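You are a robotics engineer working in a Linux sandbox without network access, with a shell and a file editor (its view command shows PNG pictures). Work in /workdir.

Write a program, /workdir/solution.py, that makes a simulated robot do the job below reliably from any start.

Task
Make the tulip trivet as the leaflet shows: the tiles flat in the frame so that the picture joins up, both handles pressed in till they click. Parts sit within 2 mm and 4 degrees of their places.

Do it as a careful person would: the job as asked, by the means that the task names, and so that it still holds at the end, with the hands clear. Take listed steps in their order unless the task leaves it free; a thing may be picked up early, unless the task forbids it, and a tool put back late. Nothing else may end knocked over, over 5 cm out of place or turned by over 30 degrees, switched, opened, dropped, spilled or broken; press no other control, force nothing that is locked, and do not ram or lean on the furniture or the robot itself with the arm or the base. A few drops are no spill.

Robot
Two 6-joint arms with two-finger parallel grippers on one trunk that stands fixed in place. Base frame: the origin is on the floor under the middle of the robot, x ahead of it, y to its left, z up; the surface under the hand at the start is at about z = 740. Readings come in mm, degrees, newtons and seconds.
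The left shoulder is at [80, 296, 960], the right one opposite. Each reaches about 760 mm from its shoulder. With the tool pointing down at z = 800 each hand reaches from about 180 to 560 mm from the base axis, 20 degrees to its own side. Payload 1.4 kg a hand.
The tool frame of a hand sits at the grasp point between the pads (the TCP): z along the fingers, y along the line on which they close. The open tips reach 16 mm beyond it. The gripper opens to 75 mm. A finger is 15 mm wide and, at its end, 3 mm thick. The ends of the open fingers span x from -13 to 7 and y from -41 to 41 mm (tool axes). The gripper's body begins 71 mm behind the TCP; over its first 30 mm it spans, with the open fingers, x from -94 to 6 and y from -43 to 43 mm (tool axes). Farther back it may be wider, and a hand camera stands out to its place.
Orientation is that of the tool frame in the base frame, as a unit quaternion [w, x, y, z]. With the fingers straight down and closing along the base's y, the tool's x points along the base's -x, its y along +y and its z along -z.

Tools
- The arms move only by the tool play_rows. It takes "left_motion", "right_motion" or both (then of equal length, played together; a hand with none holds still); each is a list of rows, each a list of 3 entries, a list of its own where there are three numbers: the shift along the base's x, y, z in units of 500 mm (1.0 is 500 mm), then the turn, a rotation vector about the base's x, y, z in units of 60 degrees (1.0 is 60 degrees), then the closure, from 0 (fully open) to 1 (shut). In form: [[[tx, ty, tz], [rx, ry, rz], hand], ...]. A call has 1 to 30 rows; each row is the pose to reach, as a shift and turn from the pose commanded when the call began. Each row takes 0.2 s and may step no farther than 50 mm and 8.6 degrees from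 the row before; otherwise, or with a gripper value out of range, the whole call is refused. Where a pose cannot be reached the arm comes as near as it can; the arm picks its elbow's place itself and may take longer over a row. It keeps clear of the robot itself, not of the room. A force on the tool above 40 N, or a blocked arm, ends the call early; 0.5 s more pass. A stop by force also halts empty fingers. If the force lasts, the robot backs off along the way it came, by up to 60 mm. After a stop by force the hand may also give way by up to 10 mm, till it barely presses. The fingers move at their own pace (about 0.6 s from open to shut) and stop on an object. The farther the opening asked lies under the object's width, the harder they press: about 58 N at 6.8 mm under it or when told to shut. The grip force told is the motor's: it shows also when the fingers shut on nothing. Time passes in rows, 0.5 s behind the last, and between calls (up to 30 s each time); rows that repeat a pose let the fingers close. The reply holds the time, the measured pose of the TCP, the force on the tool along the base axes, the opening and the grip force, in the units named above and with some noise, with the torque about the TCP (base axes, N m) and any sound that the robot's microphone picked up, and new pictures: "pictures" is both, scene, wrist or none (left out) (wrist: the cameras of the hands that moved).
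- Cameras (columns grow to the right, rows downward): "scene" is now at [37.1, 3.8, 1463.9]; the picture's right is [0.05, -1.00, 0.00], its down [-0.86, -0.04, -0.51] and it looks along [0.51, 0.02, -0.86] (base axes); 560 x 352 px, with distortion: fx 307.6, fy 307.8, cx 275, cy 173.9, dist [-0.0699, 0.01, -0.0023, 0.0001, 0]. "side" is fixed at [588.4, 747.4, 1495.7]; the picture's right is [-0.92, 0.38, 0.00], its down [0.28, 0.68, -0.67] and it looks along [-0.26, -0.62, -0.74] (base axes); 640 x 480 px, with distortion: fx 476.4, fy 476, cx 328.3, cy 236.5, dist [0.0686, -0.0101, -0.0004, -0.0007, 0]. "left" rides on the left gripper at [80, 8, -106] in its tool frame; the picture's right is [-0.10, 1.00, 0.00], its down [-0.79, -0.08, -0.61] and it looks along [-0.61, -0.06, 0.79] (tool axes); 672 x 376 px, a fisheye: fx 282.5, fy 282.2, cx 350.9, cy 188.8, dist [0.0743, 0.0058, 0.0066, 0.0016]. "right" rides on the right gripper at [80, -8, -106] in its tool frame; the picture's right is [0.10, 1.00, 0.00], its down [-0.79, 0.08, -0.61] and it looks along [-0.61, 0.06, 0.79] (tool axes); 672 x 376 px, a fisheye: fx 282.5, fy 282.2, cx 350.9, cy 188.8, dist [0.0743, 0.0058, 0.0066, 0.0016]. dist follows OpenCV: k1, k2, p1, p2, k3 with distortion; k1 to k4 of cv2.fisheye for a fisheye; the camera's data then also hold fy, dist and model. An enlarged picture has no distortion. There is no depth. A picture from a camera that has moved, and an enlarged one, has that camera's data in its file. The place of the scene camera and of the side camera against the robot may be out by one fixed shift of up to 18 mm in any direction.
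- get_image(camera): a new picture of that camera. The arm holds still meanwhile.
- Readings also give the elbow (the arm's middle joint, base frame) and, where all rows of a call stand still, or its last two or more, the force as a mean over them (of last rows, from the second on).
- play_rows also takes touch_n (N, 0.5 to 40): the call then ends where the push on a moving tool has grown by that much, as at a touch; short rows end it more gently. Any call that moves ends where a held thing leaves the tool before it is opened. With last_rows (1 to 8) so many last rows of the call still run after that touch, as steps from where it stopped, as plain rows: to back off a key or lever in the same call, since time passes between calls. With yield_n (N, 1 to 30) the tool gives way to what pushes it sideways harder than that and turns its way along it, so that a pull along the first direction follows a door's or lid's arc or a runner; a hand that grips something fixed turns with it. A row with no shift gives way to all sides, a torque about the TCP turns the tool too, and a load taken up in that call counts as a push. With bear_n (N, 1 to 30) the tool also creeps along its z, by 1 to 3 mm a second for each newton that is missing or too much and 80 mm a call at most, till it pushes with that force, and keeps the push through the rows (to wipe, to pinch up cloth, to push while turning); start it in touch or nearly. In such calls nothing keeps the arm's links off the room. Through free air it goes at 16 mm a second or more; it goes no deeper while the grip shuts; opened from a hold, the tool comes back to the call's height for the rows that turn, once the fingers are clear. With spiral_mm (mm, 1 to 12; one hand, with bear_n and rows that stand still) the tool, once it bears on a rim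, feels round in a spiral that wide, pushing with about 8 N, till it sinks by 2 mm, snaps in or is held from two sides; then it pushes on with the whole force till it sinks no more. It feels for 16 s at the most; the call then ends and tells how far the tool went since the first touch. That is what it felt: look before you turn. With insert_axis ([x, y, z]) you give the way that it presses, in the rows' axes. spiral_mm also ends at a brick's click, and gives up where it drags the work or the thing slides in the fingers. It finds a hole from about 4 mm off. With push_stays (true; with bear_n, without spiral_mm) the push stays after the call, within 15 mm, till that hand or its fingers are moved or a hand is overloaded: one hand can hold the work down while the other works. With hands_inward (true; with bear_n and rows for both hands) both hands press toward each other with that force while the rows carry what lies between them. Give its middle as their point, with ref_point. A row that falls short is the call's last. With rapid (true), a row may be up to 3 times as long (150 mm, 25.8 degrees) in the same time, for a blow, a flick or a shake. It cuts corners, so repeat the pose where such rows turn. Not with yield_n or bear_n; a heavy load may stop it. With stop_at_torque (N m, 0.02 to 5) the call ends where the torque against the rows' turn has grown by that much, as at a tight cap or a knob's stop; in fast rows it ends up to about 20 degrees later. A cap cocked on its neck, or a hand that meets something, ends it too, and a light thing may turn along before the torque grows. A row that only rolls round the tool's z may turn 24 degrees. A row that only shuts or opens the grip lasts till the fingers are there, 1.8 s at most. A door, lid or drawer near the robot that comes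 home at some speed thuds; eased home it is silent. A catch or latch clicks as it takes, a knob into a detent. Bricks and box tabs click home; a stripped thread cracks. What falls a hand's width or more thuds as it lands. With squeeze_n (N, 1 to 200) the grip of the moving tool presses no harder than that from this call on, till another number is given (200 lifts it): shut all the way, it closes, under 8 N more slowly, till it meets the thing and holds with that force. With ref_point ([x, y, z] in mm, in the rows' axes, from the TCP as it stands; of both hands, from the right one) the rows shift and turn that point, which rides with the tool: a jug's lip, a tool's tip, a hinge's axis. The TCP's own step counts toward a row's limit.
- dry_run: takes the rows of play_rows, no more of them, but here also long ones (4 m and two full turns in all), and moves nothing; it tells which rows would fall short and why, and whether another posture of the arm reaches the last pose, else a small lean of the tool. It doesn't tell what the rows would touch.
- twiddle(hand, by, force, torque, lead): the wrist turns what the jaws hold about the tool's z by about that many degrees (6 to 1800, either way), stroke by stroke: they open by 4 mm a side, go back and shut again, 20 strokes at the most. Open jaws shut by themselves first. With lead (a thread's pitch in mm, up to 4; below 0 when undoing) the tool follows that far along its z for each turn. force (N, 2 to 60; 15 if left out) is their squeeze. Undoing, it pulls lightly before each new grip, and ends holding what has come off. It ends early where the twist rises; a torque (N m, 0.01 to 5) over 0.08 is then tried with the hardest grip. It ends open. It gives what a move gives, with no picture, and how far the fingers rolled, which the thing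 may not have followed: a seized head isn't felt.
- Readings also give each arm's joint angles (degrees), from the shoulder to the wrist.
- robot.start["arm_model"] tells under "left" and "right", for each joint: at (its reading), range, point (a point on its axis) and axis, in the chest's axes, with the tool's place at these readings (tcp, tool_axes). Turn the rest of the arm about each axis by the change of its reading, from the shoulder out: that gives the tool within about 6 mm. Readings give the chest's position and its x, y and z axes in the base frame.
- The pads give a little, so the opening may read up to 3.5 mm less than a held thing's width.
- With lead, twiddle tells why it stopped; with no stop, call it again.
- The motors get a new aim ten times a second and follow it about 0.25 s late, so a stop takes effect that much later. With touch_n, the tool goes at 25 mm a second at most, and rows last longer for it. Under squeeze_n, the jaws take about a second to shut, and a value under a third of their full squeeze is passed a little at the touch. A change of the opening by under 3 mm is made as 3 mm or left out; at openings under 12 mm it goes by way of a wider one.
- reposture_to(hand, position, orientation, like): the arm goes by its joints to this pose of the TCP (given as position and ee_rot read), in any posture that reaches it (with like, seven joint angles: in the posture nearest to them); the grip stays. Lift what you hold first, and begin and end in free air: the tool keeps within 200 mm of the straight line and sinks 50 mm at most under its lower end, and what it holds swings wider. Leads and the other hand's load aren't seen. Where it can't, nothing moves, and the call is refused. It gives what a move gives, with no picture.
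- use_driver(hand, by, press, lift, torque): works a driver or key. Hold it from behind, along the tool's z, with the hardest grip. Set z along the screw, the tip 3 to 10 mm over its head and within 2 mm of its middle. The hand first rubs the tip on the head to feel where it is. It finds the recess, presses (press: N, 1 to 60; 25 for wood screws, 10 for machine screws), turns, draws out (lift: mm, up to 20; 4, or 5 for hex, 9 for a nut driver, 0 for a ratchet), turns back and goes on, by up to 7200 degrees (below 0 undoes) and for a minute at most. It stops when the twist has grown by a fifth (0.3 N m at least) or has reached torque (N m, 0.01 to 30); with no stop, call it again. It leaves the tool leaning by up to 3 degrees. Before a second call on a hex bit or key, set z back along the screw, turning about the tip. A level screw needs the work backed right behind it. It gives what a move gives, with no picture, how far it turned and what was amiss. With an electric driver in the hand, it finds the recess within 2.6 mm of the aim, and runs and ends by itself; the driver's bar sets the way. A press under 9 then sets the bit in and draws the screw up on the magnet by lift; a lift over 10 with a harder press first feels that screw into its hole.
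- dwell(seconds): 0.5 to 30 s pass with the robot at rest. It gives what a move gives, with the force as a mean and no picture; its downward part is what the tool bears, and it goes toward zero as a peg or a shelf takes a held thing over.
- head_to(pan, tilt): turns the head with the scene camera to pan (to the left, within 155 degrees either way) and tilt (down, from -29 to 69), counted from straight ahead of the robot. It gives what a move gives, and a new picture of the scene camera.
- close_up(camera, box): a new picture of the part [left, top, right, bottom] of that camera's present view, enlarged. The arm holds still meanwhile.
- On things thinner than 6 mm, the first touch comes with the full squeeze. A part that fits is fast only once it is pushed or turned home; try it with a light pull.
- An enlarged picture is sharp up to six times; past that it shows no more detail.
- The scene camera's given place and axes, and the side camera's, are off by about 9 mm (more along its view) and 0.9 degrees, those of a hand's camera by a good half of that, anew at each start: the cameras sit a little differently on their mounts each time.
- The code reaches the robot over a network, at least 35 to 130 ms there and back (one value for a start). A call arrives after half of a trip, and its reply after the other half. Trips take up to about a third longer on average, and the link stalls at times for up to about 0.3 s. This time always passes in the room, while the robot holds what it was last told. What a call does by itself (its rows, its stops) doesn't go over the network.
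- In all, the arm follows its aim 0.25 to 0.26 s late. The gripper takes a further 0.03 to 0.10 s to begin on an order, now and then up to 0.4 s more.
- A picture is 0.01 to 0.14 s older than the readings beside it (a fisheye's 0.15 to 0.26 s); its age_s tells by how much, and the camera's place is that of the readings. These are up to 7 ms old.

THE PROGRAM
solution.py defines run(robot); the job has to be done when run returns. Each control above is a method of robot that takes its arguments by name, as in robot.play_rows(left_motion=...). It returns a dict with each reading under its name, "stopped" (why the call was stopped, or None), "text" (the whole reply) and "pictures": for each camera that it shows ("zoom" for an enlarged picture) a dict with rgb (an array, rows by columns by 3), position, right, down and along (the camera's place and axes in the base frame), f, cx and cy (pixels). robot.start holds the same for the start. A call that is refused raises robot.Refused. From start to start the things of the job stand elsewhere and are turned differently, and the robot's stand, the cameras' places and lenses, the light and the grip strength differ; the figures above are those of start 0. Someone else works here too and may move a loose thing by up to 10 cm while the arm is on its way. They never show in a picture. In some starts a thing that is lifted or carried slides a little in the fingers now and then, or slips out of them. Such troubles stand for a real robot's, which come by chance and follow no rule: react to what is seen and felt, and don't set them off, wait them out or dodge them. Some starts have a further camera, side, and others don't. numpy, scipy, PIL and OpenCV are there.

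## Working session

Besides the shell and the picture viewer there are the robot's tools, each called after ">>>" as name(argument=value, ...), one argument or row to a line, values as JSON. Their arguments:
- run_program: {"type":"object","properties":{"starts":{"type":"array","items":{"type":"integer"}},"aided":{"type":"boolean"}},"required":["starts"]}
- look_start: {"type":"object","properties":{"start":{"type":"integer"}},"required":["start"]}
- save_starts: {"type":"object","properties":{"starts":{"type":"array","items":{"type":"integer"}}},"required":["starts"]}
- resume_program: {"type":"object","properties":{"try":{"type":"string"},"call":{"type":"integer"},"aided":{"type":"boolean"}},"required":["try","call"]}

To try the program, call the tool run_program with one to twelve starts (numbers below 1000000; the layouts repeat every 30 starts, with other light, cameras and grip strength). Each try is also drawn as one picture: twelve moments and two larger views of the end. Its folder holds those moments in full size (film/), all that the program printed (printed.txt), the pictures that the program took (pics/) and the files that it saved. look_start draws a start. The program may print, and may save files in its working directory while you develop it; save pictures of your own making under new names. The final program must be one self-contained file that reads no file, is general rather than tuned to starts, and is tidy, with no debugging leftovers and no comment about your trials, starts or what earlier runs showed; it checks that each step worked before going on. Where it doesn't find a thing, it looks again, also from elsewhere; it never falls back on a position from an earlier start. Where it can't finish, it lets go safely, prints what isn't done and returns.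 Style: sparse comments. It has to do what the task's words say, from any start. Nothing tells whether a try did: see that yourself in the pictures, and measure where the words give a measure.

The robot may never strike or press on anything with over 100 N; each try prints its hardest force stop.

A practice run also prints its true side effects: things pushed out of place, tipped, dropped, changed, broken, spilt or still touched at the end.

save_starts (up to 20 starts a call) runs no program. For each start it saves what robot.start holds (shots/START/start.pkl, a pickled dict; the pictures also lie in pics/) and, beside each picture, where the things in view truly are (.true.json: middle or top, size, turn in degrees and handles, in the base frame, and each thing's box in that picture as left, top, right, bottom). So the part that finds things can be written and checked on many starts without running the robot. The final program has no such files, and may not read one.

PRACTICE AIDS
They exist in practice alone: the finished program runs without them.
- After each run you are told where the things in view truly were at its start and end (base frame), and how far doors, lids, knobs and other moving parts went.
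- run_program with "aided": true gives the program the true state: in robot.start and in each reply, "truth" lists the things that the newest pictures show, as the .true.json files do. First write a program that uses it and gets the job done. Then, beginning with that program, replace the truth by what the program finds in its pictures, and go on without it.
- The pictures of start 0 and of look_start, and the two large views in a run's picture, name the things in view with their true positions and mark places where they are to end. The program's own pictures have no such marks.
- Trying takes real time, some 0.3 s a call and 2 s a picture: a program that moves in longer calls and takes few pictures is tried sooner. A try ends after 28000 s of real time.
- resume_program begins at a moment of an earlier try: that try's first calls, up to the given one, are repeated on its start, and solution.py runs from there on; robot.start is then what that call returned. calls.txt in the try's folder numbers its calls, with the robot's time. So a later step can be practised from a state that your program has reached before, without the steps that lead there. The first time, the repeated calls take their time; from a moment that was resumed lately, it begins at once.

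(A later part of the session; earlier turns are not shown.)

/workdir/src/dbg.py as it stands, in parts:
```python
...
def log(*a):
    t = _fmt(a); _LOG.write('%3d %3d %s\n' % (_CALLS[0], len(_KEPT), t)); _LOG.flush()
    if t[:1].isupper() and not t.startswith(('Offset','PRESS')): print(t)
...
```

```bash
cd /workdir; cat src/gripper.py src/dbg.py src/e12.py src/e13.py; cat dev.py lg.sh sk.py
```

```text
# ---------------------------------------------------------------- the gripper in its own camera
# One finger's outline in tool axes, y counted from its pad: up the outer edge, over the tip, down the back.

FINGER = np.array([[6.5, 21.95, -44.8], [6.7, 15.05, -29.0], [6.7, 7.7, -11.4], [6.75, 5.6, 0.15], [6.85, 2.85, 14.85],
                   [6.8, 1.95, 15.85], [5.9, 0.27, 15.95], [-3.4, 0.08, 15.3], [-5.5, 0.08, 13.7], [-16.2, 0.04, 1.35],
                   [-25.6, 0.6, -9.2], [-40.1, 1.6, -25.75]])
FINGER_ROOT = np.array([[7.0, 30.0, -60.0], [7.0, 0.0, -60.0], [-75.0, 0.0, -60.0], [-75.0, 30.0, -60.0]])


def finger_points(points, opening, side):
    return (points + [0, opening / 2, 0]) * [1, side, 1]


def finger_outline(opening):
    pts, dirs, outs = [], [], []
    for k, (a, b) in enumerate(zip(FINGER, FINGER[1:])):
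        n = int(np.clip(np.linalg.norm(b - a) / 0.8, 3, 12))
        out = [0, 1, 0] if k < 4 else [0.5, 0.3, 1] if k < 6 else [0, -1, 0]
        for side in (1, -1):
            pts.append(finger_points(a + (np.arange(n)[:, None] + 0.5) / n * (b - a), opening, side))
            dirs.append(np.tile(unit(b - a) * [1, side, 1], (n, 1)))
            outs.append(np.tile(np.multiply(out, [1, side, 1]), (n, 1)))
    return np.concatenate(pts), np.concatenate(dirs), np.concatenate(outs)


def fit_fingers(shots, nominal):
    """The camera's true mount from (view, opening) pairs, and the share of the outline found."""
    for view, _ in shots:
        view.T = nominal
    scale = shots[0][0].f[0] / 282
    best = (nominal, 0.0)
    for start in ((0, 0, 0), (0, 6, 0), (0, -6, 0), (6, 0, 5), (-6, 0, -5)):
        T = pose(None, start)
        for reach in (12, 8, 5, 3, 2, 1.5):
            terms = []
            for view, opening in shots:
                pts, dirs, outs = finger_outline(opening)
                uv, nor, strength = find_edges(view, T, pts, dirs, outs, reach * scale, rising, 1.0)
                terms.append((view, pts, uv, nor, np.clip(strength * scale / 0.1 - 0.3, 0, 1)))
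            T, misfit, _ = settle(T, terms, max(0.4, reach * scale / 4), (np.eye(4), stiffness_of(4.5, 0.4)))
        share = np.mean(np.concatenate([t[4] for t in terms]) * (np.abs(misfit) < 0.5 * scale))
        if share > best[1]:
            best = (inv(T) @ nominal, share)
        if share > 0.7:
            break
    return best


def hide(view, corners, margin=3):
    """Masks out the convex body with these corners."""
    a, b = np.triu_indices(len(corners), 1)
    s = np.linspace(0, 1, 5)[:, None, None]
    P = apply(inv(view.T), (corners[a] * s + corners[b] * (1 - s)).reshape(-1, 3))
    P = P[P[:, 2] > 0.15 * np.linalg.norm(P, axis=1)]
    if len(P) > 2:
        mask = np.ones((view.h, view.w), np.uint8) if view.mask is None else view.mask.astype(np.uint8)
        hull = cv2.convexHull(np.round(view.pixels(P)).astype(np.int32))
        cv2.fillConvexPoly(mask, hull, 0)
        cv2.polylines(mask, [hull], True, 0, 2 * margin + 1)
        view.mask = mask > 0


def box_corners(low, high):
    return np.array(np.meshgrid(*zip(low, high))).reshape(3, -1).T.astype(float)


def hide_gripper(view, tool, opening):
    for side in (1, -1):
        for part in (FINGER[2:11], np.concatenate([FINGER[:3], FINGER[10:], FINGER_ROOT])):
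            hide(view, apply(tool, finger_points(part, opening, side)))
    hide(view, apply(tool, box_corners((-40, -60, -85), (8, 60, -58))))


def hide_own_gripper(view, tool, opening):
    v, u = np.mgrid[:view.h, :view.w]
    view.mask = np.hypot(u - view.c[0], v - view.c[1]) < (1.2 if view.fisheye else 9.0) * view.f[0]
    hide_gripper(view, tool, opening)


import pickle, time as _time, traceback
_LOG, _KEPT, _T0 = open('log.txt', 'w'), [], _time.time()
def _fmt(x):
    if isinstance(x, (tuple, list)): return ' '.join(map(_fmt, x))
    if isinstance(x, np.ndarray): return '[' + ' '.join('%.1f' % v if abs(v) >= 3 else '%.2f' % v for v in x.ravel()) + ']'
    if isinstance(x, (float, np.floating)): return '%.2f' % x
    return str(x)
def log(*a):
    t = _fmt(a); _LOG.write('%3d %3d %s\n' % (_CALLS[0], len(_KEPT), t)); _LOG.flush()
    if t[:1].isupper() and not t.startswith(('Offset','PRESS')): print(t)
def keep(tag, view, arm=None, **k):
    if not hasattr(view, 'png'): view.png = cv2.imencode('.png', view.rgb.astype(np.uint8))[1]
    _KEPT.append(dict(tag=tag, png=view.png, f=view.f, c=view.c, dist=view.dist, fisheye=view.fisheye, cam=view.T.copy(), mask=None if view.mask is None else np.packbits(view.mask),
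        arm=arm and dict(hand=arm.hand, q=arm.q, pose=arm.pose, mount=arm.mount, opening=arm.opening, load=arm.load, base=arm.base, errors=arm.errors), **{n: dict(v) if isinstance(v, dict) else v for n, v in k.items()}))
def dump(job): pickle.dump(dict(arms=[vars(a) for a in job.arms], parts=job.parts, done=job.done), open('state%d.pkl' % _CALLS[0], 'wb'))
_CALLS = [0]
class _Spy:
    def __init__(s, r): s._r = r
    def __getattr__(s, n):
        f = getattr(s._r, n)
        if n in ('start', 'Refused'): return f
        def g(**k):
            _CALLS[0] += 1; r = f(**k)
            if r.get('stopped') or r.get('heard') or 'short' in r.get('text', ''): log('  reply', n, [l[:200] for l in r['text'].split('\n') if not l.startswith(('left_', 'right_', 'chest', 'head ', 'truth', 'clock', 'left joints', 'right joints', 'stops so'))])
            if r.get('stopped') or 'thud' in str(r.get('heard')): print(' ', _CALLS[0], str(r.get('stopped'))[:90], r.get('heard'))
            return r
        return g
_run = run
def run(robot):
    try: _run(_Spy(robot))
    except Exception: log('Crash', traceback.format_exc()[-700:])
    finally:
        log('End: calls', _CALLS[0], 'real', round(_time.time() - _T0), 'cpu', round(_time.process_time())); pickle.dump(_KEPT, open('kept.pkl', 'wb'))

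_hover_of, _rng, _OFF = hover_of, None, {}
_seat_tile = Job.seat_tile
def _seat(self, arm):
    global hover_of, _rng
    _rng = _rng or np.random.default_rng(int(abs(self.robot.start['left_position'][1]) * 10))
    name = arm.load
    if name not in _OFF:
        a, r = _rng.uniform(0, 6.28), _rng.choice([1.5, 2.5, 3.5, 5.0])
        _OFF[name] = x = np.array([r * np.cos(a), r * np.sin(a), 1.5, 0, 0, _rng.choice([0, 0, 3, -3, 6])])
        log('Offset', name, x)
        hover_of = lambda n: nudged(_hover_of(n), x)
    try: _seat_tile(self, arm)
    finally: hover_of = _hover_of
Job.seat_tile = _seat

_place, _DR = Job.place, {}
def _pl(self, name):
    if name in TILES and near(seat_of(name), self.parts[name], 20, 15) and _DR.get(name, 0) < 1:
        _DR[name] = 1
        return self.make_room(name)
    if name in ORDER[:2] and name + 'x' not in _DR:
        _DR[name + 'x'] = 1
        way = plan_drag(name, self.parts, self.arms)
        if way is not None: self.drag(name, way)
    return _place(self, name)
Job.place = _pl
import pickle, json, glob, sys, time

for _f in ('base','picture','view','edges','kit','tile','gripper','handle','motion','site','plan'): exec(open(f'/workdir/src/{_f}.py').read())
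np.set_printoptions(precision=2,suppress=True,linewidth=170)
from mont import mont
def load(path):
    d=json.load(open(path+'.json')); d={k:(np.array(v) if isinstance(v,list) else v) for k,v in d.items()}
    d['rgb']=cv2.imread(path+'.png')[:,:,::-1].copy(); return d
def bgr(rgb,gain=1.0): return np.clip(np.asarray(rgb,np.float32)[:,:,::-1]*gain,0,255).astype(np.uint8).copy()
def draw(v,polys,T=None,s=2,gain=1.3,col=(0,255,0),img=None):
    im=cv2.resize(bgr(v.rgb,gain),None,fx=s,fy=s,interpolation=cv2.INTER_CUBIC) if img is None else img
    for p in polys:
        p=np.asarray(p,float); q=np.concatenate([np.linspace(a,b,12) for a,b in zip(p[:-1],p[1:])])
        uv=(v.project(q,T)+0.5)*s-0.5
        if np.abs(uv).max()<1e5: cv2.polylines(im,[np.round(uv*16).astype(np.int32)],False,col,1,cv2.LINE_AA,4)
    return im
def dots(im,uv,s=2,col=(0,255,0),r=1):
    for u in np.asarray(uv).reshape(-1,2):
        if np.abs(u).max()<1e4: cv2.circle(im,tuple(np.round(((u+0.5)*s-0.5)*16).astype(int)),int(r*16),col,-1,cv2.LINE_AA,4)
    return im
def rect(x0,x1,y0,y1,z): return [[x0,y0,z],[x1,y0,z],[x1,y1,z],[x0,y1,z],[x0,y0,z]]
def circle(c,r,n=16):
    a=np.linspace(0,2*np.pi,n+1); return np.stack([c[0]+r*np.cos(a),c[1]+r*np.sin(a),c[2]+0*a],1)
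def things(l):
    t=l['truth']; return t['things'] if isinstance(t,dict) else t
def true_kit(s):
    for k in (s,s%30,s%30+30):
        for f in glob.glob(f'/workdir/shots/{k}/pics/*.true.json'):
            for t in json.load(open(f))['things']:
                if t['name']=='kit board': return pose(None,t['centre'][:2]+[753])
def survey(s,run='008'):
    L=pickle.load(open(f'/workdir/runs/{run}_start{s}/log.pkl','rb'))
    V=[View(l['pic']) for l in L]
    K=search_kit(V[0]); K,q,_=fit_kit(V[:1],K,(8,4,2)); 
    for v in V: v.T=V[0].T
    K,q,_=fit_kit(V[:3],K,(4,2,2))
    return L,V,K,q
def world(s,run='008'):
    L,V,K,q=survey(s,run); Kt=true_kit(s)
    if Kt is None: Kt=pose(None,{6:[478,-120,753],12:[478,-20,753],15:[528,80,753]}[s%30])
    for v in V: v.T=inv(K)@v.T
    return L,V,Kt
for _f in ('rig','job'): exec(open(f'/workdir/src/{_f}.py').read())
def log(*a): pass
def keep(*a,**k): pass
def kept(run):
    K=pickle.load(open(glob.glob(f'/workdir/runs/{run:03d}_*/kept.pkl' if isinstance(run,int) else f'/workdir/runs/{run}/kept.pkl')[0],'rb')); return K
def kview(k):
    rgb=cv2.imdecode(k['png'],1); p=dict(rgb=rgb,f=k['f'][0],fy=k['f'][1],cx=k['c'][0],cy=k['c'][1],dist=k['dist'],model='fisheye' if k['fisheye'] else None,right=[1,0,0],down=[0,1,0],along=[0,0,1],position=[0,0,0])
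    v=View(p,k['cam'])
    if k['mask'] is not None: v.mask=np.unpackbits(k['mask'])[:v.h*v.w].reshape(v.h,v.w)>0
    return v
def kdraw(k,s=1.5,gain=1.3):
    v=kview(k); t=k['tag']
    if t=='kit': im=draw(v,[rect(-69,69,-127,127,14),rect(-100,100,-370,370,0)]+[rect(x-27.6,x+27.6,y-27.6,y+27.6,14) for x in (-29,29) for y in (-58,0,58)],k['K'],s,gain)
    elif t=='tile':
        im=draw(v,[rect(-27,27,-27,27,0)],k['T'],s,gain,col=(255,0,0))
        if k['M'] is not None: im=draw(v,[rect(-27,27,-27,27,0)],k['M'],s,gain,img=im)
    elif t=='handle':
        im=draw(v,[SPINE[:len(SPINE)//2],SPINE[len(SPINE)//2:]],k['T'],s,gain,col=(255,0,0))
        if k['M'] is not None: dots(im,v.project(handle_outline(apply(inv(k['M']),v.T[:3,3]))[0],k['M']),s,r=0.8)
    else: im=draw(v,[],None,s,gain)
    if v.mask is not None:
        cs,_=cv2.findContours(cv2.resize(v.mask.astype(np.uint8),im.shape[1::-1],interpolation=cv2.INTER_NEAREST),cv2.RETR_LIST,cv2.CHAIN_APPROX_SIMPLE); cv2.drawContours(im,cs,-1,(0,0,255),1)
    cv2.putText(im,'%s %.2f'%(t,k.get('share',0)),(5,20),0,0.6,(0,255,255),2); return im
def terms_img(v,K,reach=1.5,s=1.6):
    im=cv2.resize(bgr(v.rgb,1.5),None,fx=s,fy=s,interpolation=cv2.INTER_CUBIC)
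    for (_,p,uv,n,w) in kit_terms(v,K,reach)[0]:
        r=((v.project(p,K)-uv)*n).sum(1)
        for a,b,c in zip(uv,r,w):
            if c>0.1: dots(im,a,s,(0,255,0) if abs(b)<1 else (0,0,255),1.2)
    return im
def arms_at(K,i):
    out=[]
    for hand in HANDS:
        k=next(k for k in K[i::-1] if k.get('arm') and k['arm']['hand']==hand and k['tag']=='kit')['arm']
        a=Arm.__new__(Arm); a.hand=hand; a.base=k['base']; a.errors=k['errors']; a.q=k['q']; a.seen_at=k['q']; a.mount=k['mount']; a.opening=k['opening']; a.load=None; a.hold=None; a.mishaps=[]; a.parked=False; a.closure=0.0; a.bias=np.zeros(6)
        out.append(a)
    return out
def parked(a):
    side=1 if a.hand=='left' else -1
    a.q=arm_joints(a.hand, pose(rz(40 * side) @ DOWN, [215, 490 * side, 1000])); a.parked=True
def parts_at(K,i): return dict(next(k for k in K[i::-1] if k['tag']=='kit')['parts'])
def state(path):
    d=pickle.load(open('/workdir/runs/'+path+'.pkl','rb')); j=Job.__new__(Job); j.parts,j.done,j.arms=d['parts'],d['done'],[]
    for v in d['arms']: a=Arm.__new__(Arm); vars(a).update(v); j.arms.append(a)
    return j
#!/bin/bash
# lg.sh RUN PATTERN [before] [after] [max]
grep -v '  go \|  kit ' runs/$1/log.txt | grep -m ${5:-99} -B${3:-6} -A${4:-0} "$2" | cut -c1-${W:-190}
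exec(open('dev.py').read())
K=kept(sys.argv[1] if '_' in sys.argv[1] else int(sys.argv[1])); idx=list(map(int,sys.argv[2:])); ims=[]
for i in idx:
    k=K[i]
    if k['tag']=='handle':
        v=kview(k); s=2.6*282/v.f[0]; im=kdraw(k,s); c=(v.project(apply(k['T'],HANDLE_MIDDLE))*s).astype(int); im=cv2.copyMakeBorder(im,300,300,300,300,0)[c[1]+300-210:c[1]+300+210,c[0]+300-220:c[0]+300+220].copy()
        cv2.putText(im,'%d %.2f'%(i,k['share']),(5,20),0,0.6,(0,255,255),2); ims.append(im)
    else: ims.append(kdraw(k,1.0 if len(idx)>1 else 2))
mont(ims,'v/a.png',(3 if K[idx[0]]['tag']=='handle' else 2) if len(idx)>1 else 1)
```

```bash
cd /workdir; grep -n 'setback\|reply' runs/026_start16/log.txt | cut -c1-220 | head -50; grep '  go right' runs/026_start16/log.txt | awk 'NR%6==0' | cut -c1-130 | head -70
```

```text
30: 27  12   reply play_rows stopped in row 8 (left hand): the held thing left the tool; the commanded pose is now the measured one
31: 27  12 setback: the red tulip slipped out
96: 82  36 setback: the yellow tulip is not where it was
110:107  40 setback: the yellow tulip is not where it was
221:200  84   reply play_rows stopped in row 7 (right hand): the held thing left the tool; the commanded pose is now the measured one
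222:200  84 setback: the purple tulip slipped out
260:231 100 setback: the stem is not where it was
290:254 110 setback: the fingers do not get round the stem
321:278 120 setback: the fingers do not get round the stem
340:294 126   reply play_rows stopped in row 14 (right hand): the held thing left the tool; the commanded pose is now the measured one
341:294 126 setback: the stem slipped out
393:332 146 setback: the fingers do not get round the two-leaf
560:473 220 setback: the hands do not meet
583:502 230 setback: the first handle cannot be handed over as it is held
602:526 238 setback: the first handle cannot be handed over as it is held
 59  24   go right [0.15 0.08 -2.99] [0.42 0.36 0.35] [0.15 -1.11 0.27 0.28 -0.57 -0.83] False
189  74   go right [-1.25 -1.94 -1.81] [-0.68 0.15 0.18] [0.04 -2.00 0.83 -0.16 0.27 -1.03] False
211  84   go right [0.90 0.40 -0.87] [-0.16 -0.13 0.37] [0.00 -1.98 0.84 -0.41 0.44 -1.28] False
223  92   go right [-0.38 0.46 -0.45] [0.30 -0.03 -0.05] [0.41 -1.94 0.84 -0.18 -1.12 -1.45] False
244 104   go right [-0.11 -0.09 -2.58] [-0.11 0.28 0.06] [0.18 -2.00 2.00 -1.58 -0.46 -1.33] False
252 108   go right [0.15 -0.34 -2.45] [-0.19 0.14 -0.08] [0.13 -2.00 2.00 -1.81 -0.37 -1.39] False
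268 114   go right [1.36 -0.15 -2.56] [0.10 -0.06 0.24] [0.16 -2.00 2.00 -1.75 -0.30 -1.22] False
276 118   go right [1.54 1.48 -2.75] [-0.24 0.03 0.07] [0.27 -2.00 2.00 -1.75 -0.47 -1.27] False
303 126   go right [-0.79 -1.79 4.1] [-0.24 -0.94 -0.97] [0.18 -2.00 1.77 -1.47 -0.51 -1.36] True
317 136   go right [-2.08 0.21 -0.75] [0.13 -1.41 -0.13] [0.37 -1.60 1.21 -0.87 -1.17 -1.19] False
326 142   go right [-3.7 0.57 -2.81] [-0.04 -1.20 -0.13] [0.37 -1.60 1.21 -0.87 -1.17 -1.19] False
343 148   go right [-1.00 -0.51 -0.60] [-0.29 0.19 0.11] [0.31 -1.62 1.18 -0.95 -1.06 -1.16] False
414 184   go right [0.54 0.11 1.29] [0.20 -0.10 -0.12] [0.35 -1.76 1.36 -1.16 -1.11 -1.22] False
424 190   go right [0.96 0.38 1.23] [0.21 -0.26 -0.01] [0.30 -1.54 0.94 -0.81 -1.00 -1.16] False
505 230   go right [0.71 0.35 -1.63] [-0.97 -2.40 0.11] [0.48 -1.51 0.81 -0.65 -1.01 -1.13] False
```

```bash
cd /workdir; grep '  go right\|reply\|gripped\|setback\|^... ... plan' runs/026_start16/log.txt | cut -c1-150 | head -90
```

```text
 14   4   go right [-0.80 -0.87 -1.61] [-0.31 0.18 0.34] [0.00 -0.10 -0.20 0.00 0.00 0.00] False
 17   6   go right [0.91 0.23 -0.01] [0.14 -0.01 0.08] [-0.02 -0.15 -0.28 0.03 0.09 -0.13] False
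 19   7   go right [-1.04 -0.41 0.21] [-0.28 -0.11 0.12] [0.02 -0.20 -0.21 0.04 0.05 -0.20] False
 20   8 plan red tulip left 3.57 67.00 lean 19.72 [0.00 0.00 -2.64] False
 23  10 plan red tulip left 2.63 67.00 lean 20.12 [0.00 0.00 -2.64] False
 26  12   gripped 53.30 21.90
 27  12   reply play_rows stopped in row 8 (left hand): the held thing left the tool; the commanded pose is now the measured one
 27  12 setback: the red tulip slipped out
 34  12 plan red tulip left 4.07 67.00 lean 19.72 [0.00 0.00 -2.64] False
 36  14 plan red tulip left 3.10 67.00 lean 20.06 [0.00 0.00 -2.64] False
 39  16   gripped 53.30 21.90
 54  22 plan yellow tulip right 4.53 67.00 lean 10.41 [0.00 0.00 -3.6] True
 56  22   go right [2.29 0.08 -7.5] [0.94 0.23 0.80] [-0.04 -0.11 -0.32 0.05 0.17 -0.22] False
 57  22   go right [1.20 0.20 -5.5] [0.72 0.18 0.52] [0.07 -0.71 0.06 0.17 -0.25 -0.59] False
 58  24 plan yellow tulip right 3.59 67.00 lean 10.27 [0.00 0.00 -3.6] True
 59  24   go right [0.15 0.08 -2.99] [0.42 0.36 0.35] [0.15 -1.11 0.27 0.28 -0.57 -0.83] False
 61  26   go right [1.45 -0.34 -1.36] [0.17 -0.10 0.06] [0.19 -1.40 0.52 0.17 -0.74 -0.99] False
 62  26   go right [1.16 0.40 -0.36] [0.05 -0.04 0.30] [0.23 -1.56 0.69 0.19 -0.82 -1.04] False
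 64  28   gripped 53.30 21.00
 66  28   go right [-0.98 -5.3 -4.7] [-1.93 -0.31 0.09] [0.21 -1.66 0.86 0.16 -0.86 -1.14] False
 67  28   go right [0.52 -2.41 -1.55] [-1.02 -0.50 0.04] [0.10 -1.97 0.85 -0.03 -0.26 -1.08] False
 69  30   go right [-0.25 -1.70 -0.79] [-0.42 -0.01 -0.05] [0.04 -2.00 0.86 -0.10 0.16 -1.05] False
 71  30 plan yellow tulip left 1.52 67.00 lean 20.00 [0.00 0.00 -2.64] False
 77  32 plan yellow tulip left 0.55 67.00 lean 20.52 [0.00 0.00 -2.64] False
 82  36 setback: the yellow tulip is not where it was
102  36 plan yellow tulip left 2.02 67.00 lean 20.85 [0.00 0.00 -2.64] False
105  38 plan yellow tulip left 1.22 67.00 lean 20.31 [0.00 0.00 -2.64] False
107  40 setback: the yellow tulip is not where it was
127  40 plan yellow tulip left 3.67 67.00 lean 10.98 [0.00 0.00 -3.6] False
130  42 plan yellow tulip left 2.86 67.00 lean 10.30 [0.00 0.00 -3.6] False
136  46   gripped 53.30 21.10
145  52 plan yellow tulip left 1.58 22.00 lean 22.48 [0.00 0.00 5.0] False
147  54 plan yellow tulip left 1.29 22.00 lean 22.45 [0.00 0.00 5.0] False
156  56 plan yellow tulip left 2.84 67.00 lean 19.53 [0.00 0.00 1.16] False
158  58 plan yellow tulip left 3.53 60.00 lean 29.36 [0.00 0.00 1.99] False
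165  62   gripped 53.30 21.90
174  68 plan purple tulip left 4.64 67.00 lean 10.17 [0.00 0.00 -3.6] True
177  70 plan purple tulip left 4.87 67.00 lean 0.47 [-8.0 0.00 -4.6] True
180  72   gripped 53.30 20.80
186  74 plan purple tulip right 1.62 67.00 lean 20.00 [0.00 0.00 -2.64] False
189  74   go right [-1.25 -1.94 -1.81] [-0.68 0.15 0.18] [0.04 -2.00 0.83 -0.16 0.27 -1.03] False
190  76 plan purple tulip right 3.15 67.00 lean 0.30 [0.00 0.00 -4.6] False
191  76   go right [0.48 1.73 0.02] [1.02 0.44 -0.01] [0.01 -2.00 0.83 -0.31 0.42 -1.09] False
192  78 plan purple tulip right 1.62 67.00 lean 20.48 [0.00 0.00 -2.64] False
193  78   go right [-0.25 -0.37 -0.11] [-0.59 -0.32 0.04] [0.12 -1.98 0.80 -0.14 0.01 -1.19] False
194  80 plan purple tulip right 1.62 67.00 lean 20.30 [0.00 0.00 -2.64] False
195  80   go right [-0.04 -1.27 -0.34] [-0.34 -0.25 0.17] [0.01 -2.00 0.84 -0.21 0.28 -1.12] False
197  82   go right [-0.45 -0.80 0.41] [-0.21 0.18 0.21] [-0.01 -1.97 0.77 -0.21 0.44 -1.18] False
199  84   gripped 53.30 21.20
200  84   reply play_rows stopped in row 7 (right hand): the held thing left the tool; the commanded pose is now the measured one
200  84 setback: the purple tulip slipped out
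208  84 plan purple tulip right 2.16 67.00 lean 21.56 [0.00 0.00 -2.64] False
210  84   go right [-2.14 -0.14 7.6] [0.95 -0.06 -1.20] [0.00 -1.98 0.84 -0.41 0.44 -1.28] True
211  84   go right [0.90 0.40 -0.87] [-0.16 -0.13 0.37] [0.00 -1.98 0.84 -0.41 0.44 -1.28] False
212  86 plan purple tulip right 2.12 67.00 lean 20.19 [8.0 0.00 -2.64] False
213  86   go right [0.48 -0.34 -0.48] [-0.38 -0.05 -0.10] [-0.01 -2.00 0.98 -0.48 0.52 -1.43] False
215  88   gripped 53.30 20.60
217  88   go right [0.17 1.20 -2.20] [1.61 0.73 0.04] [-0.03 -2.00 1.11 -0.60 0.64 -1.38] False
219  90   go right [0.46 0.38 0.72] [1.26 0.28 0.29] [0.17 -2.00 1.14 -0.49 -0.10 -1.37] False
220  90   go right [-1.13 0.68 -2.27] [0.66 0.40 -0.06] [0.33 -1.90 1.00 -0.32 -0.67 -1.49] False
221  90   go right [-0.37 0.39 -0.33] [0.28 0.18 0.10] [0.39 -1.93 0.85 -0.18 -0.97 -1.43] False
223  92   go right [-0.38 0.46 -0.45] [0.30 -0.03 -0.05] [0.41 -1.94 0.84 -0.18 -1.12 -1.45] False
227  96 plan stem right 1.42 67.00 lean 20.23 [0.00 0.00 -2.64] False
228  96   go right [0.21 -0.62 -0.13] [-0.79 0.49 -0.06] [0.42 -1.87 0.67 -0.01 -1.21 -1.41] False
229  98 plan stem right 0.44 67.00 lean 19.97 [0.00 0.00 -2.64] False
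230  98   go right [0.37 -0.04 0.05] [-0.42 0.58 0.08] [0.35 -2.00 1.17 -0.50 -0.92 -1.40] False
231 100 setback: the stem is not where it was
238 100 plan stem right 1.61 67.00 lean 20.40 [0.00 0.00 -2.64] False
239 100   go right [-0.73 0.11 -1.48] [-0.36 0.40 -0.17] [0.31 -2.00 1.73 -1.06 -0.80 -1.44] False
240 102 plan stem right 0.63 67.00 lean 19.94 [0.00 0.00 -2.64] False
241 102   go right [-2.27 -0.28 -2.99] [-0.36 0.73 0.06] [0.25 -2.00 1.85 -1.20 -0.63 -1.35] False
243 104   go right [-2.00 -0.08 -2.67] [-0.20 0.63 -0.06] [0.21 -2.00 1.94 -1.42 -0.52 -1.37] False
244 104   go right [-0.11 -0.09 -2.58] [-0.11 0.28 0.06] [0.18 -2.00 2.00 -1.58 -0.46 -1.33] False
245 104   go right [-1.99 -0.17 -2.83] [-0.29 0.48 0.02] [0.17 -2.00 2.00 -1.63 -0.43 -1.36] False
247 106   go right [0.53 -0.83 -2.39] [0.01 0.15 0.05] [0.14 -2.00 1.97 -1.68 -0.33 -1.35] False
248 106   go right [-0.57 1.03 -2.37] [0.16 0.07 0.07] [0.18 -2.00 2.00 -1.68 -0.36 -1.42] False
249 106   go right [0.13 0.02 -2.54] [-0.16 0.33 0.04] [0.16 -2.00 1.92 -1.52 -0.43 -1.40] False
251 108   go right [-0.84 0.06 -2.47] [-0.08 0.54 -0.01] [0.14 -2.00 2.00 -1.63 -0.38 -1.41] False
252 108   go right [0.15 -0.34 -2.45] [-0.19 0.14 -0.08] [0.13 -2.00 2.00 -1.81 -0.37 -1.39] False
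253 108   go right [0.05 -0.68 -2.51] [0.07 -0.02 0.10] [0.12 -2.00 2.00 -1.77 -0.29 -1.38] False
254 110 setback: the fingers do not get round the stem
261 110 plan stem right 2.39 67.00 lean 10.46 [0.00 0.00 -3.6] False
262 110   go right [-0.61 0.09 -5.3] [-0.04 0.71 -0.16] [0.16 -2.00 1.94 -1.60 -0.34 -1.45] False
263 110   go right [0.88 0.39 -4.1] [0.03 0.13 -0.19] [0.17 -2.00 2.00 -1.73 -0.36 -1.39] False
264 112 plan stem right 1.36 67.00 lean 9.83 [0.00 0.00 -3.6] False
265 112   go right [0.45 -0.06 -3.7] [-0.05 0.45 -0.19] [0.16 -2.00 2.00 -1.62 -0.37 -1.31] False
267 114   go right [0.55 -0.13 -2.91] [-0.16 0.10 -0.03] [0.17 -2.00 2.00 -1.79 -0.36 -1.24] False
268 114   go right [1.36 -0.15 -2.56] [0.10 -0.06 0.24] [0.16 -2.00 2.00 -1.75 -0.30 -1.22] False
269 114   go right [1.34 0.89 -2.73] [-0.03 0.14 -0.13] [0.19 -2.00 2.00 -1.66 -0.35 -1.34] False
271 116   go right [1.09 -0.12 -3.1] [0.05 0.05 0.06] [0.15 -2.00 2.00 -1.74 -0.34 -1.26] False
```

```bash
cd /workdir; python3 - <<'E'
import glob,re
for f in sorted(glob.glob('runs/02[3-6]_*/log.txt')):
    L=open(f).read().split('\n')
    for i,l in enumerate(L):
        m=re.search(r'stopped in row \d+ \((\w+) hand\): (.{25})',l)
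        if m:
            o='left' if m.group(1)=='right' else 'right'
            prev=[x for x in L[:i] if '  go '+o in x][-1:]; nxt=[x for x in L[i:] if '  go '+o in x][:1]; same=[x for x in L[i:] if '  go '+m.group(1) in x][:2]
            print(f[5:17],m.group(1),m.group(2),'| other next:',[x[8:50] for x in nxt],'| same:',[x[16:42] for x in same])
E
```

```text
023_start0/l left the arm was blocked; the  | other next: [] | same: []
023_start0/l left the arm was blocked; the  | other next: [] | same: []
023_start3/l right the held thing left the t | other next: ['  go left [1.07 1.77 -6.0] [-0.23 0.47 -0.'] | same: ['ht [2.12 0.48 3.3] [-0.05 ', 'ht [1.60 0.51 2.39] [0.18 ']
023_start3/l right the held thing left the t | other next: ['  go left [1.07 1.77 -6.0] [-0.23 0.47 -0.'] | same: ['ht [0.86 -0.01 -1.05] [0.2', 'ht [0.47 0.44 -1.25] [0.21']
023_start3/l left the held thing left the t | other next: [] | same: []
024_start10/ left the held thing left the t | other next: ['  go right [3.6 -4.4 -1.16] [-0.84 -0.53 0'] | same: ['t [-0.27 -0.54 -0.02] [-0.', 't [-0.46 0.11 0.09] [-0.03']
024_start10/ right the held thing left the t | other next: ['  go left [-0.79 2.20 -5.5] [0.35 0.68 0.1'] | same: ['ht [-2.55 2.80 -7.2] [0.26', 'ht [-0.70 3.6 -2.88] [-0.0']
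024_start11/ right the held thing left the t | other next: ['  go left [2.56 0.57 -1.97] [-0.64 0.06 -0'] | same: ['ht [2.23 0.70 0.74] [-0.11', 'ht [-0.35 -0.36 -0.62] [0.']
024_start7/l right the held thing left the t | other next: ['  go left [2.18 -0.31 -2.66] [-0.36 0.04 -'] | same: ['ht [-0.62 -1.62 -6.3] [-0.', 'ht [-1.01 -0.32 -3.8] [-0.']
024_start7/l right the held thing left the t | other next: ['  go left [2.18 -0.31 -2.66] [-0.36 0.04 -'] | same: ['ht [2.22 -0.46 5.8] [-0.11', 'ht [0.16 -0.25 1.77] [-0.0']
025_start10/ left the held thing left the t | other next: ['  go right True [4.5 1.50 -4.7] [1.00 0.62'] | same: ['t False [-0.57 -1.77 -0.27', 't True [0.02 1.15 -1.71] [']
025_start13/ right the force on the tool pas | other next: [] | same: ['ht False [4.7 1.16 18.6] [']
025_start13/ right the force on the tool pas | other next: [] | same: ['ht False [4.7 1.16 18.6] [']
025_start13/ right the force on the tool pas | other next: [] | same: []
025_start13/ right the force on the tool pas | other next: [] | same: []
025_start13/ right the force on the tool pas | other next: [] | same: []
025_start13/ right the force on the tool pas | other next: [] | same: []
025_start13/ right the force on the tool pas | other next: [] | same: []
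025_start13/ right the force on the tool pas | other next: [] | same: []
025_start13/ right the force on the tool pas | other next: [] | same: []
025_start13/ right the force on the tool pas | other next: [] | same: []
025_start13/ right the force on the tool pas | other next: [] | same: []
025_start13/ right the force on the tool pas | other next: [] | same: []
025_start13/ right the force on the tool pas | other next: [] | same: []
025_start13/ right the force on the tool pas | other next: [] | same: []
025_start13/ right the force on the tool pas | other next: [] | same: []
025_start13/ right the force on the tool pas | other next: [] | same: []
025_start13/ right the force on the tool pas | other next: [] | same: []
025_start13/ right the force on the tool pas | other next: [] | same: []
025_start13/ right the force on the tool pas | other next: [] | same: []
025_start13/ right the force on the tool pas | other next: [] | same: []
025_start13/ right the force on the tool pas | other next: [] | same: []
025_start13/ right the force on the tool pas | other next: [] | same: []
025_start13/ right the force on the tool pas | other next: [] | same: []
025_start13/ right the force on the tool pas | other next: [] | same: []
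025_start13/ right the force on the tool pas | other next: [] | same: []
026_start16/ left the held thing left the t | other next: ['  go right [2.29 0.08 -7.5] [0.94 0.23 0.8'] | same: ['t [1.44 -0.85 0.24] [-0.17', 't [-1.05 -0.23 -0.03] [0.1']
026_start16/ right the held thing left the t | other next: ['  go left [2.71 0.16 -1.91] [-0.71 -0.10 0'] | same: ['ht [-2.14 -0.14 7.6] [0.95', 'ht [0.90 0.40 -0.87] [-0.1']
026_start16/ right the held thing left the t | other next: ['  go left [2.71 0.16 -1.91] [-0.71 -0.10 0'] | same: ['ht [-0.79 -1.79 4.1] [-0.2', 'ht [0.08 0.05 -0.61] [-0.1']
026_start3/l right the held thing left the t | other next: ['  go left [1.06 -1.03 0.09] [-1.05 0.52 -0'] | same: ['ht [2.97 1.79 2.31] [-0.01', 'ht [-1.58 -0.46 -1.84] [0.']
026_start3/l right the held thing left the t | other next: ['  go left [1.06 -1.03 0.09] [-1.05 0.52 -0'] | same: ['ht [0.99 2.00 -1.27] [-0.1', 'ht [1.21 -0.62 4.6] [0.44 ']
```

```bash
cd /workdir; grep -B42 'hands do not meet' runs/026_start18/log.txt | grep -v '  kit ' | cut -c1-170; echo; sed -n '520,602p' runs/026_start16/log.txt | grep -v '  kit ' | cut -c1-170
```

```text
218 110 DRAG one-leaf 4 [5.3 -0.72 -0.00] [3.9 0.41 -1.92] [0.24 -5.7 1.22] True
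218 110 plan first handle right 5.14 24.00 lean 0.00 [-32.0 -3.3 -16.0] False
219 110   go right [-0.07 0.49 -0.27] [-0.09 0.07 -0.04] [0.11 -0.41 -0.23 0.08 0.01 0.04] False
221 112   spot 1 first handle 0.96 False [55.7 -32.5 -1.23] [-0.81 0.37 -0.02]
221 112 plan first handle right 5.76 24.00 lean 0.00 [-17.1 -1.60 0.20] False
222 112   go right [-1.61 0.31 -2.16] [-0.01 0.22 -0.01] [0.08 -0.43 -0.21 0.06 0.05 0.09] False
224 114   spot 1 first handle 0.93 False [1.02 0.33 1.23] [0.72 0.20 0.12]
224 114 plan first handle right 5.76 24.00 lean 0.75 [-17.1 -1.60 0.20] False
225 114   go right [-1.12 0.38 -1.00] [0.02 0.27 -0.15] [0.07 -0.36 -0.55 0.25 0.07 0.10] False
227 116   spot 1 first handle 0.99 False [-0.99 -0.14 -1.13] [-0.16 -0.01 -0.20]
227 116   at grip [-0.39 0.10 0.13] [0.23 0.04 0.03]
228 116   gripped 8.10 52.70
231 118   spot 1 first handle 0.96 False [0.18 -2.02 2.42] [10.1 -1.65 0.87]
233 118   go right [-0.08 -0.07 -0.12] [-0.08 0.06 -0.02] [0.06 -0.37 -0.62 0.22 0.09 0.18] False
235 120   spot 1 first handle 0.93 False [0.22 0.14 -0.15] [0.88 0.18 -0.49]
237 120   go left [3.8 -1.02 1.44] [0.27 -0.74 0.08] [0.04 -0.29 -0.98 0.32 0.33 -0.15] False
239 122   spot 1 first handle 0.85 True [-0.13 0.38 -0.34] [0.75 0.09 -0.10]
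239 122   at meeting [-4.1 -2.63 -32.6] [-0.35 -0.77 0.20] 28.67
242 124   spot 1 first handle 0.96 True [-2.06 -0.26 2.16] [-0.48 -0.41 -0.31]
242 124   at meeting [-1.36 2.13 -19.1] [0.71 0.77 0.57] 21.42
245 126   spot 1 first handle 0.94 True [-0.11 0.09 -0.01] [0.30 0.31 0.24]
245 126   at meeting [-2.66 -3.0 -0.05] [-0.15 -0.38 0.17] 6.92
248 128   spot 1 first handle 0.95 True [-0.47 -0.09 0.54] [-0.57 -0.38 -0.25]
248 128   at meeting [-2.62 -1.81 0.88] [0.24 -0.32 0.14] 7.13
251 130   spot 1 first handle 0.83 True [3.1 -0.90 -1.70] [0.28 -0.00 -0.07]
251 130   at meeting [-1.03 -2.19 -3.6] [-0.29 -0.64 0.18] 7.83
254 132   spot 1 first handle 0.95 True [-2.05 0.10 1.74] [0.06 0.25 0.24]
254 132   at meeting [-4.6 -3.4 1.50] [-0.36 -0.49 -0.04] 4.44
257 134   spot 1 first handle 0.97 True [-0.77 0.41 0.21] [0.22 0.07 0.01]
257 134   at meeting [-2.13 -3.2 -0.49] [-0.33 -0.18 0.28] 7.99
258 134 setback: the hands do not meet

434 196   go left [2.01 0.30 -0.07] [-0.46 -0.26 0.15] [0.03 -1.65 0.53 -0.67 -0.19 -0.09] False
436 198   spot 1 first handle 0.97 False [0.85 -0.46 -0.93] [0.54 1.43 0.07]
436 198 plan first handle left 4.58 24.00 lean 1.53 [-31.4 -2.72 -16.8] False
437 198   go left [2.22 0.41 0.22] [-0.02 -0.60 -0.28] [-0.07 -1.73 0.68 -0.64 0.00 -0.05] False
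439 200   spot 1 first handle 0.97 False [0.11 -0.06 0.16] [-0.43 -0.71 -0.00]
439 200   at grip [2.48 0.00 0.40] [0.35 0.22 -0.22]
440 200   go left [0.98 -0.64 0.32] [-0.20 -0.15 0.38] [-0.08 -1.68 0.66 -0.43 0.02 0.08] False
442 202   spot 1 first handle 0.97 False [0.02 -0.05 -0.13] [0.17 0.18 0.02]
442 202   at grip [0.59 -0.31 0.49] [-0.29 -0.34 0.26]
443 202   gripped 6.50 53.90
446 204   spot 1 first handle 0.98 False [1.48 0.33 -0.00] [5.3 8.9 0.49]
448 204   go left [-1.65 4.1 -1.81] [0.75 -0.13 0.13] [-0.09 -1.69 0.71 -0.42 0.10 -0.06] False
450 206   spot 1 first handle 1.00 False [0.11 -0.45 -0.28] [0.30 0.15 0.18]
452 206   go right [-2.36 2.14 -2.94] [0.10 -1.15 -0.90] [0.36 -1.50 0.87 -0.69 -1.10 -1.19] False
454 208   spot 1 first handle 0.99 True [0.29 0.29 0.20] [-0.40 0.24 -0.18]
454 208   at meeting [2.17 -1.23 -29.9] [0.25 -1.58 -0.70] 18.17
457 210   spot 1 first handle 1.00 True [-0.39 0.15 0.31] [-0.09 0.17 -0.15]
457 210   at meeting [-1.57 0.57 2.20] [0.29 -1.48 -0.99] 13.91
460 212   spot 1 first handle 1.00 True [0.89 -0.25 -0.62] [0.57 -0.11 0.04]
460 212   at meeting [-2.44 1.53 0.92] [-0.15 -1.45 -1.06] 15.29
463 214   spot 1 first handle 0.99 True [0.31 -0.27 -0.41] [-0.33 -0.00 0.05]
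463 214   at meeting [-3.4 0.63 1.27] [0.30 -1.86 -0.83] 16.94
466 216   spot 1 first handle 0.99 True [-0.21 0.01 0.11] [0.10 0.01 -0.02]
466 216   at meeting [-4.7 1.29 1.11] [0.18 -2.35 -0.88] 17.34
469 218   spot 1 first handle 0.98 True [-0.06 -0.17 -0.15] [0.02 0.10 -0.11]
469 218   at meeting [-5.2 1.71 0.95] [0.40 -2.56 -0.88] 17.63
472 220   spot 1 first handle 0.99 True [-0.19 -0.20 -0.14] [0.03 0.03 -0.03]
472 220   at meeting [-5.6 1.94 0.70] [0.40 -2.57 -0.87] 17.92
473 220 setback: the hands do not meet
478 220   go left [-0.72 1.76 0.18] [0.49 -0.30 -0.12] [-0.07 -1.55 0.45 -0.54 -0.13 0.02] False
480 222   spot 1 first handle 1.00 False [-0.82 0.32 0.22] [0.45 0.35 -0.74]
481 222   go left [-0.87 0.24 -0.06] [0.25 -0.63 -0.08] [-0.02 -1.43 0.38 -0.73 -0.32 0.14] False
488 222   base [0.10 -2.22 0.00] [0.00 0.00 0.14]
488 222 survey {'first ': ([-171.0, -80.0, -1.0], 94), 'second': ([-121.0, -327.0, 4.0], 101)}
488 222 plan first handle right 4.82 24.00 lean 0.00 [-25.6 -2.94 -3.4] False
490 222   go right [0.50 -0.60 -0.76] [-0.10 -0.11 -0.03] [0.36 -1.50 0.87 -0.69 -1.10 -1.19] False
492 224   spot 1 first handle 0.95 False [2.88 -0.91 -7.5] [-0.27 -2.03 -0.40]
492 224 plan first handle right 3.77 24.00 lean 0.00 [-25.7 -2.98 -3.4] False
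493 224   go right [-0.77 -1.45 -0.28] [-0.16 0.28 -0.26] [0.39 -1.54 0.84 -0.61 -1.04 -1.21] False
495 226   spot 1 first handle 0.86 False [-0.18 -0.19 0.46] [-1.60 0.19 0.10]
495 226   at grip [-0.64 -2.28 -0.87] [1.32 0.07 -0.37]
496 226   go right [1.06 -0.30 0.43] [0.01 -0.26 -0.14] [0.44 -1.55 0.82 -0.71 -1.08 -1.16] False
498 228   spot 1 first handle 0.96 False [-0.15 0.21 -0.91] [1.04 -0.53 -0.19]
498 228   at grip [1.40 -0.65 1.01] [-1.06 0.33 0.10]
499 228   gripped 7.60 54.30
502 230   spot 1 first handle 0.93 False [-1.27 -3.9 4.3] [-2.99 -14.4 -5.2]
502 230 setback: the first handle cannot be handed over as it is held
505 230   go right [0.71 0.35 -1.63] [-0.97 -2.40 0.11] [0.48 -1.51 0.81 -0.65 -1.01 -1.13] False
507 232   spot 1 first handle 0.94 False [-0.06 0.07 0.32] [0.89 -0.35 0.19]
508 232   go right [0.95 -0.36 -1.03] [-0.79 -2.22 -0.00] [0.48 -1.51 0.81 -0.65 -1.01 -1.13] False
515 232   base [0.09 -2.24 0.00] [0.00 0.00 0.14]
515 232 survey {'first ': ([-159.0, -60.0, 2.0], 94), 'second': ([-121.0, -328.0, 2.0], 101)}
515 232 plan first handle right 4.47 24.00 lean 0.00 [-25.8 -3.0 -3.5] False
517 232   go right [-0.80 -0.06 -1.25] [-0.69 -1.09 0.17] [0.21 -1.12 0.09 0.32 -0.32 -0.87] False
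519 234   spot 1 first handle 0.97 False [4.6 0.22 -10.1] [-2.40 0.62 -1.03]
519 234 plan first handle right 3.69 24.00 lean 0.00 [-25.8 -2.97 -3.4] False
520 234   go right [0.25 0.60 0.45] [-0.25 -1.01 -0.14] [-0.03 -0.91 -0.31 0.76 0.13 -0.71] False
522 236   spot 1 first handle 0.90 False [0.02 0.51 0.53] [1.52 -0.43 -0.14]
522 236   at grip [0.07 -0.25 0.29] [-1.63 -0.39 -0.02]
523 236   gripped 7.90 54.00
526 238   spot 1 first handle 0.93 False [-0.55 1.02 3.5] [4.4 14.8 -5.4]
526 238 setback: the first handle cannot be handed over as it is held
```

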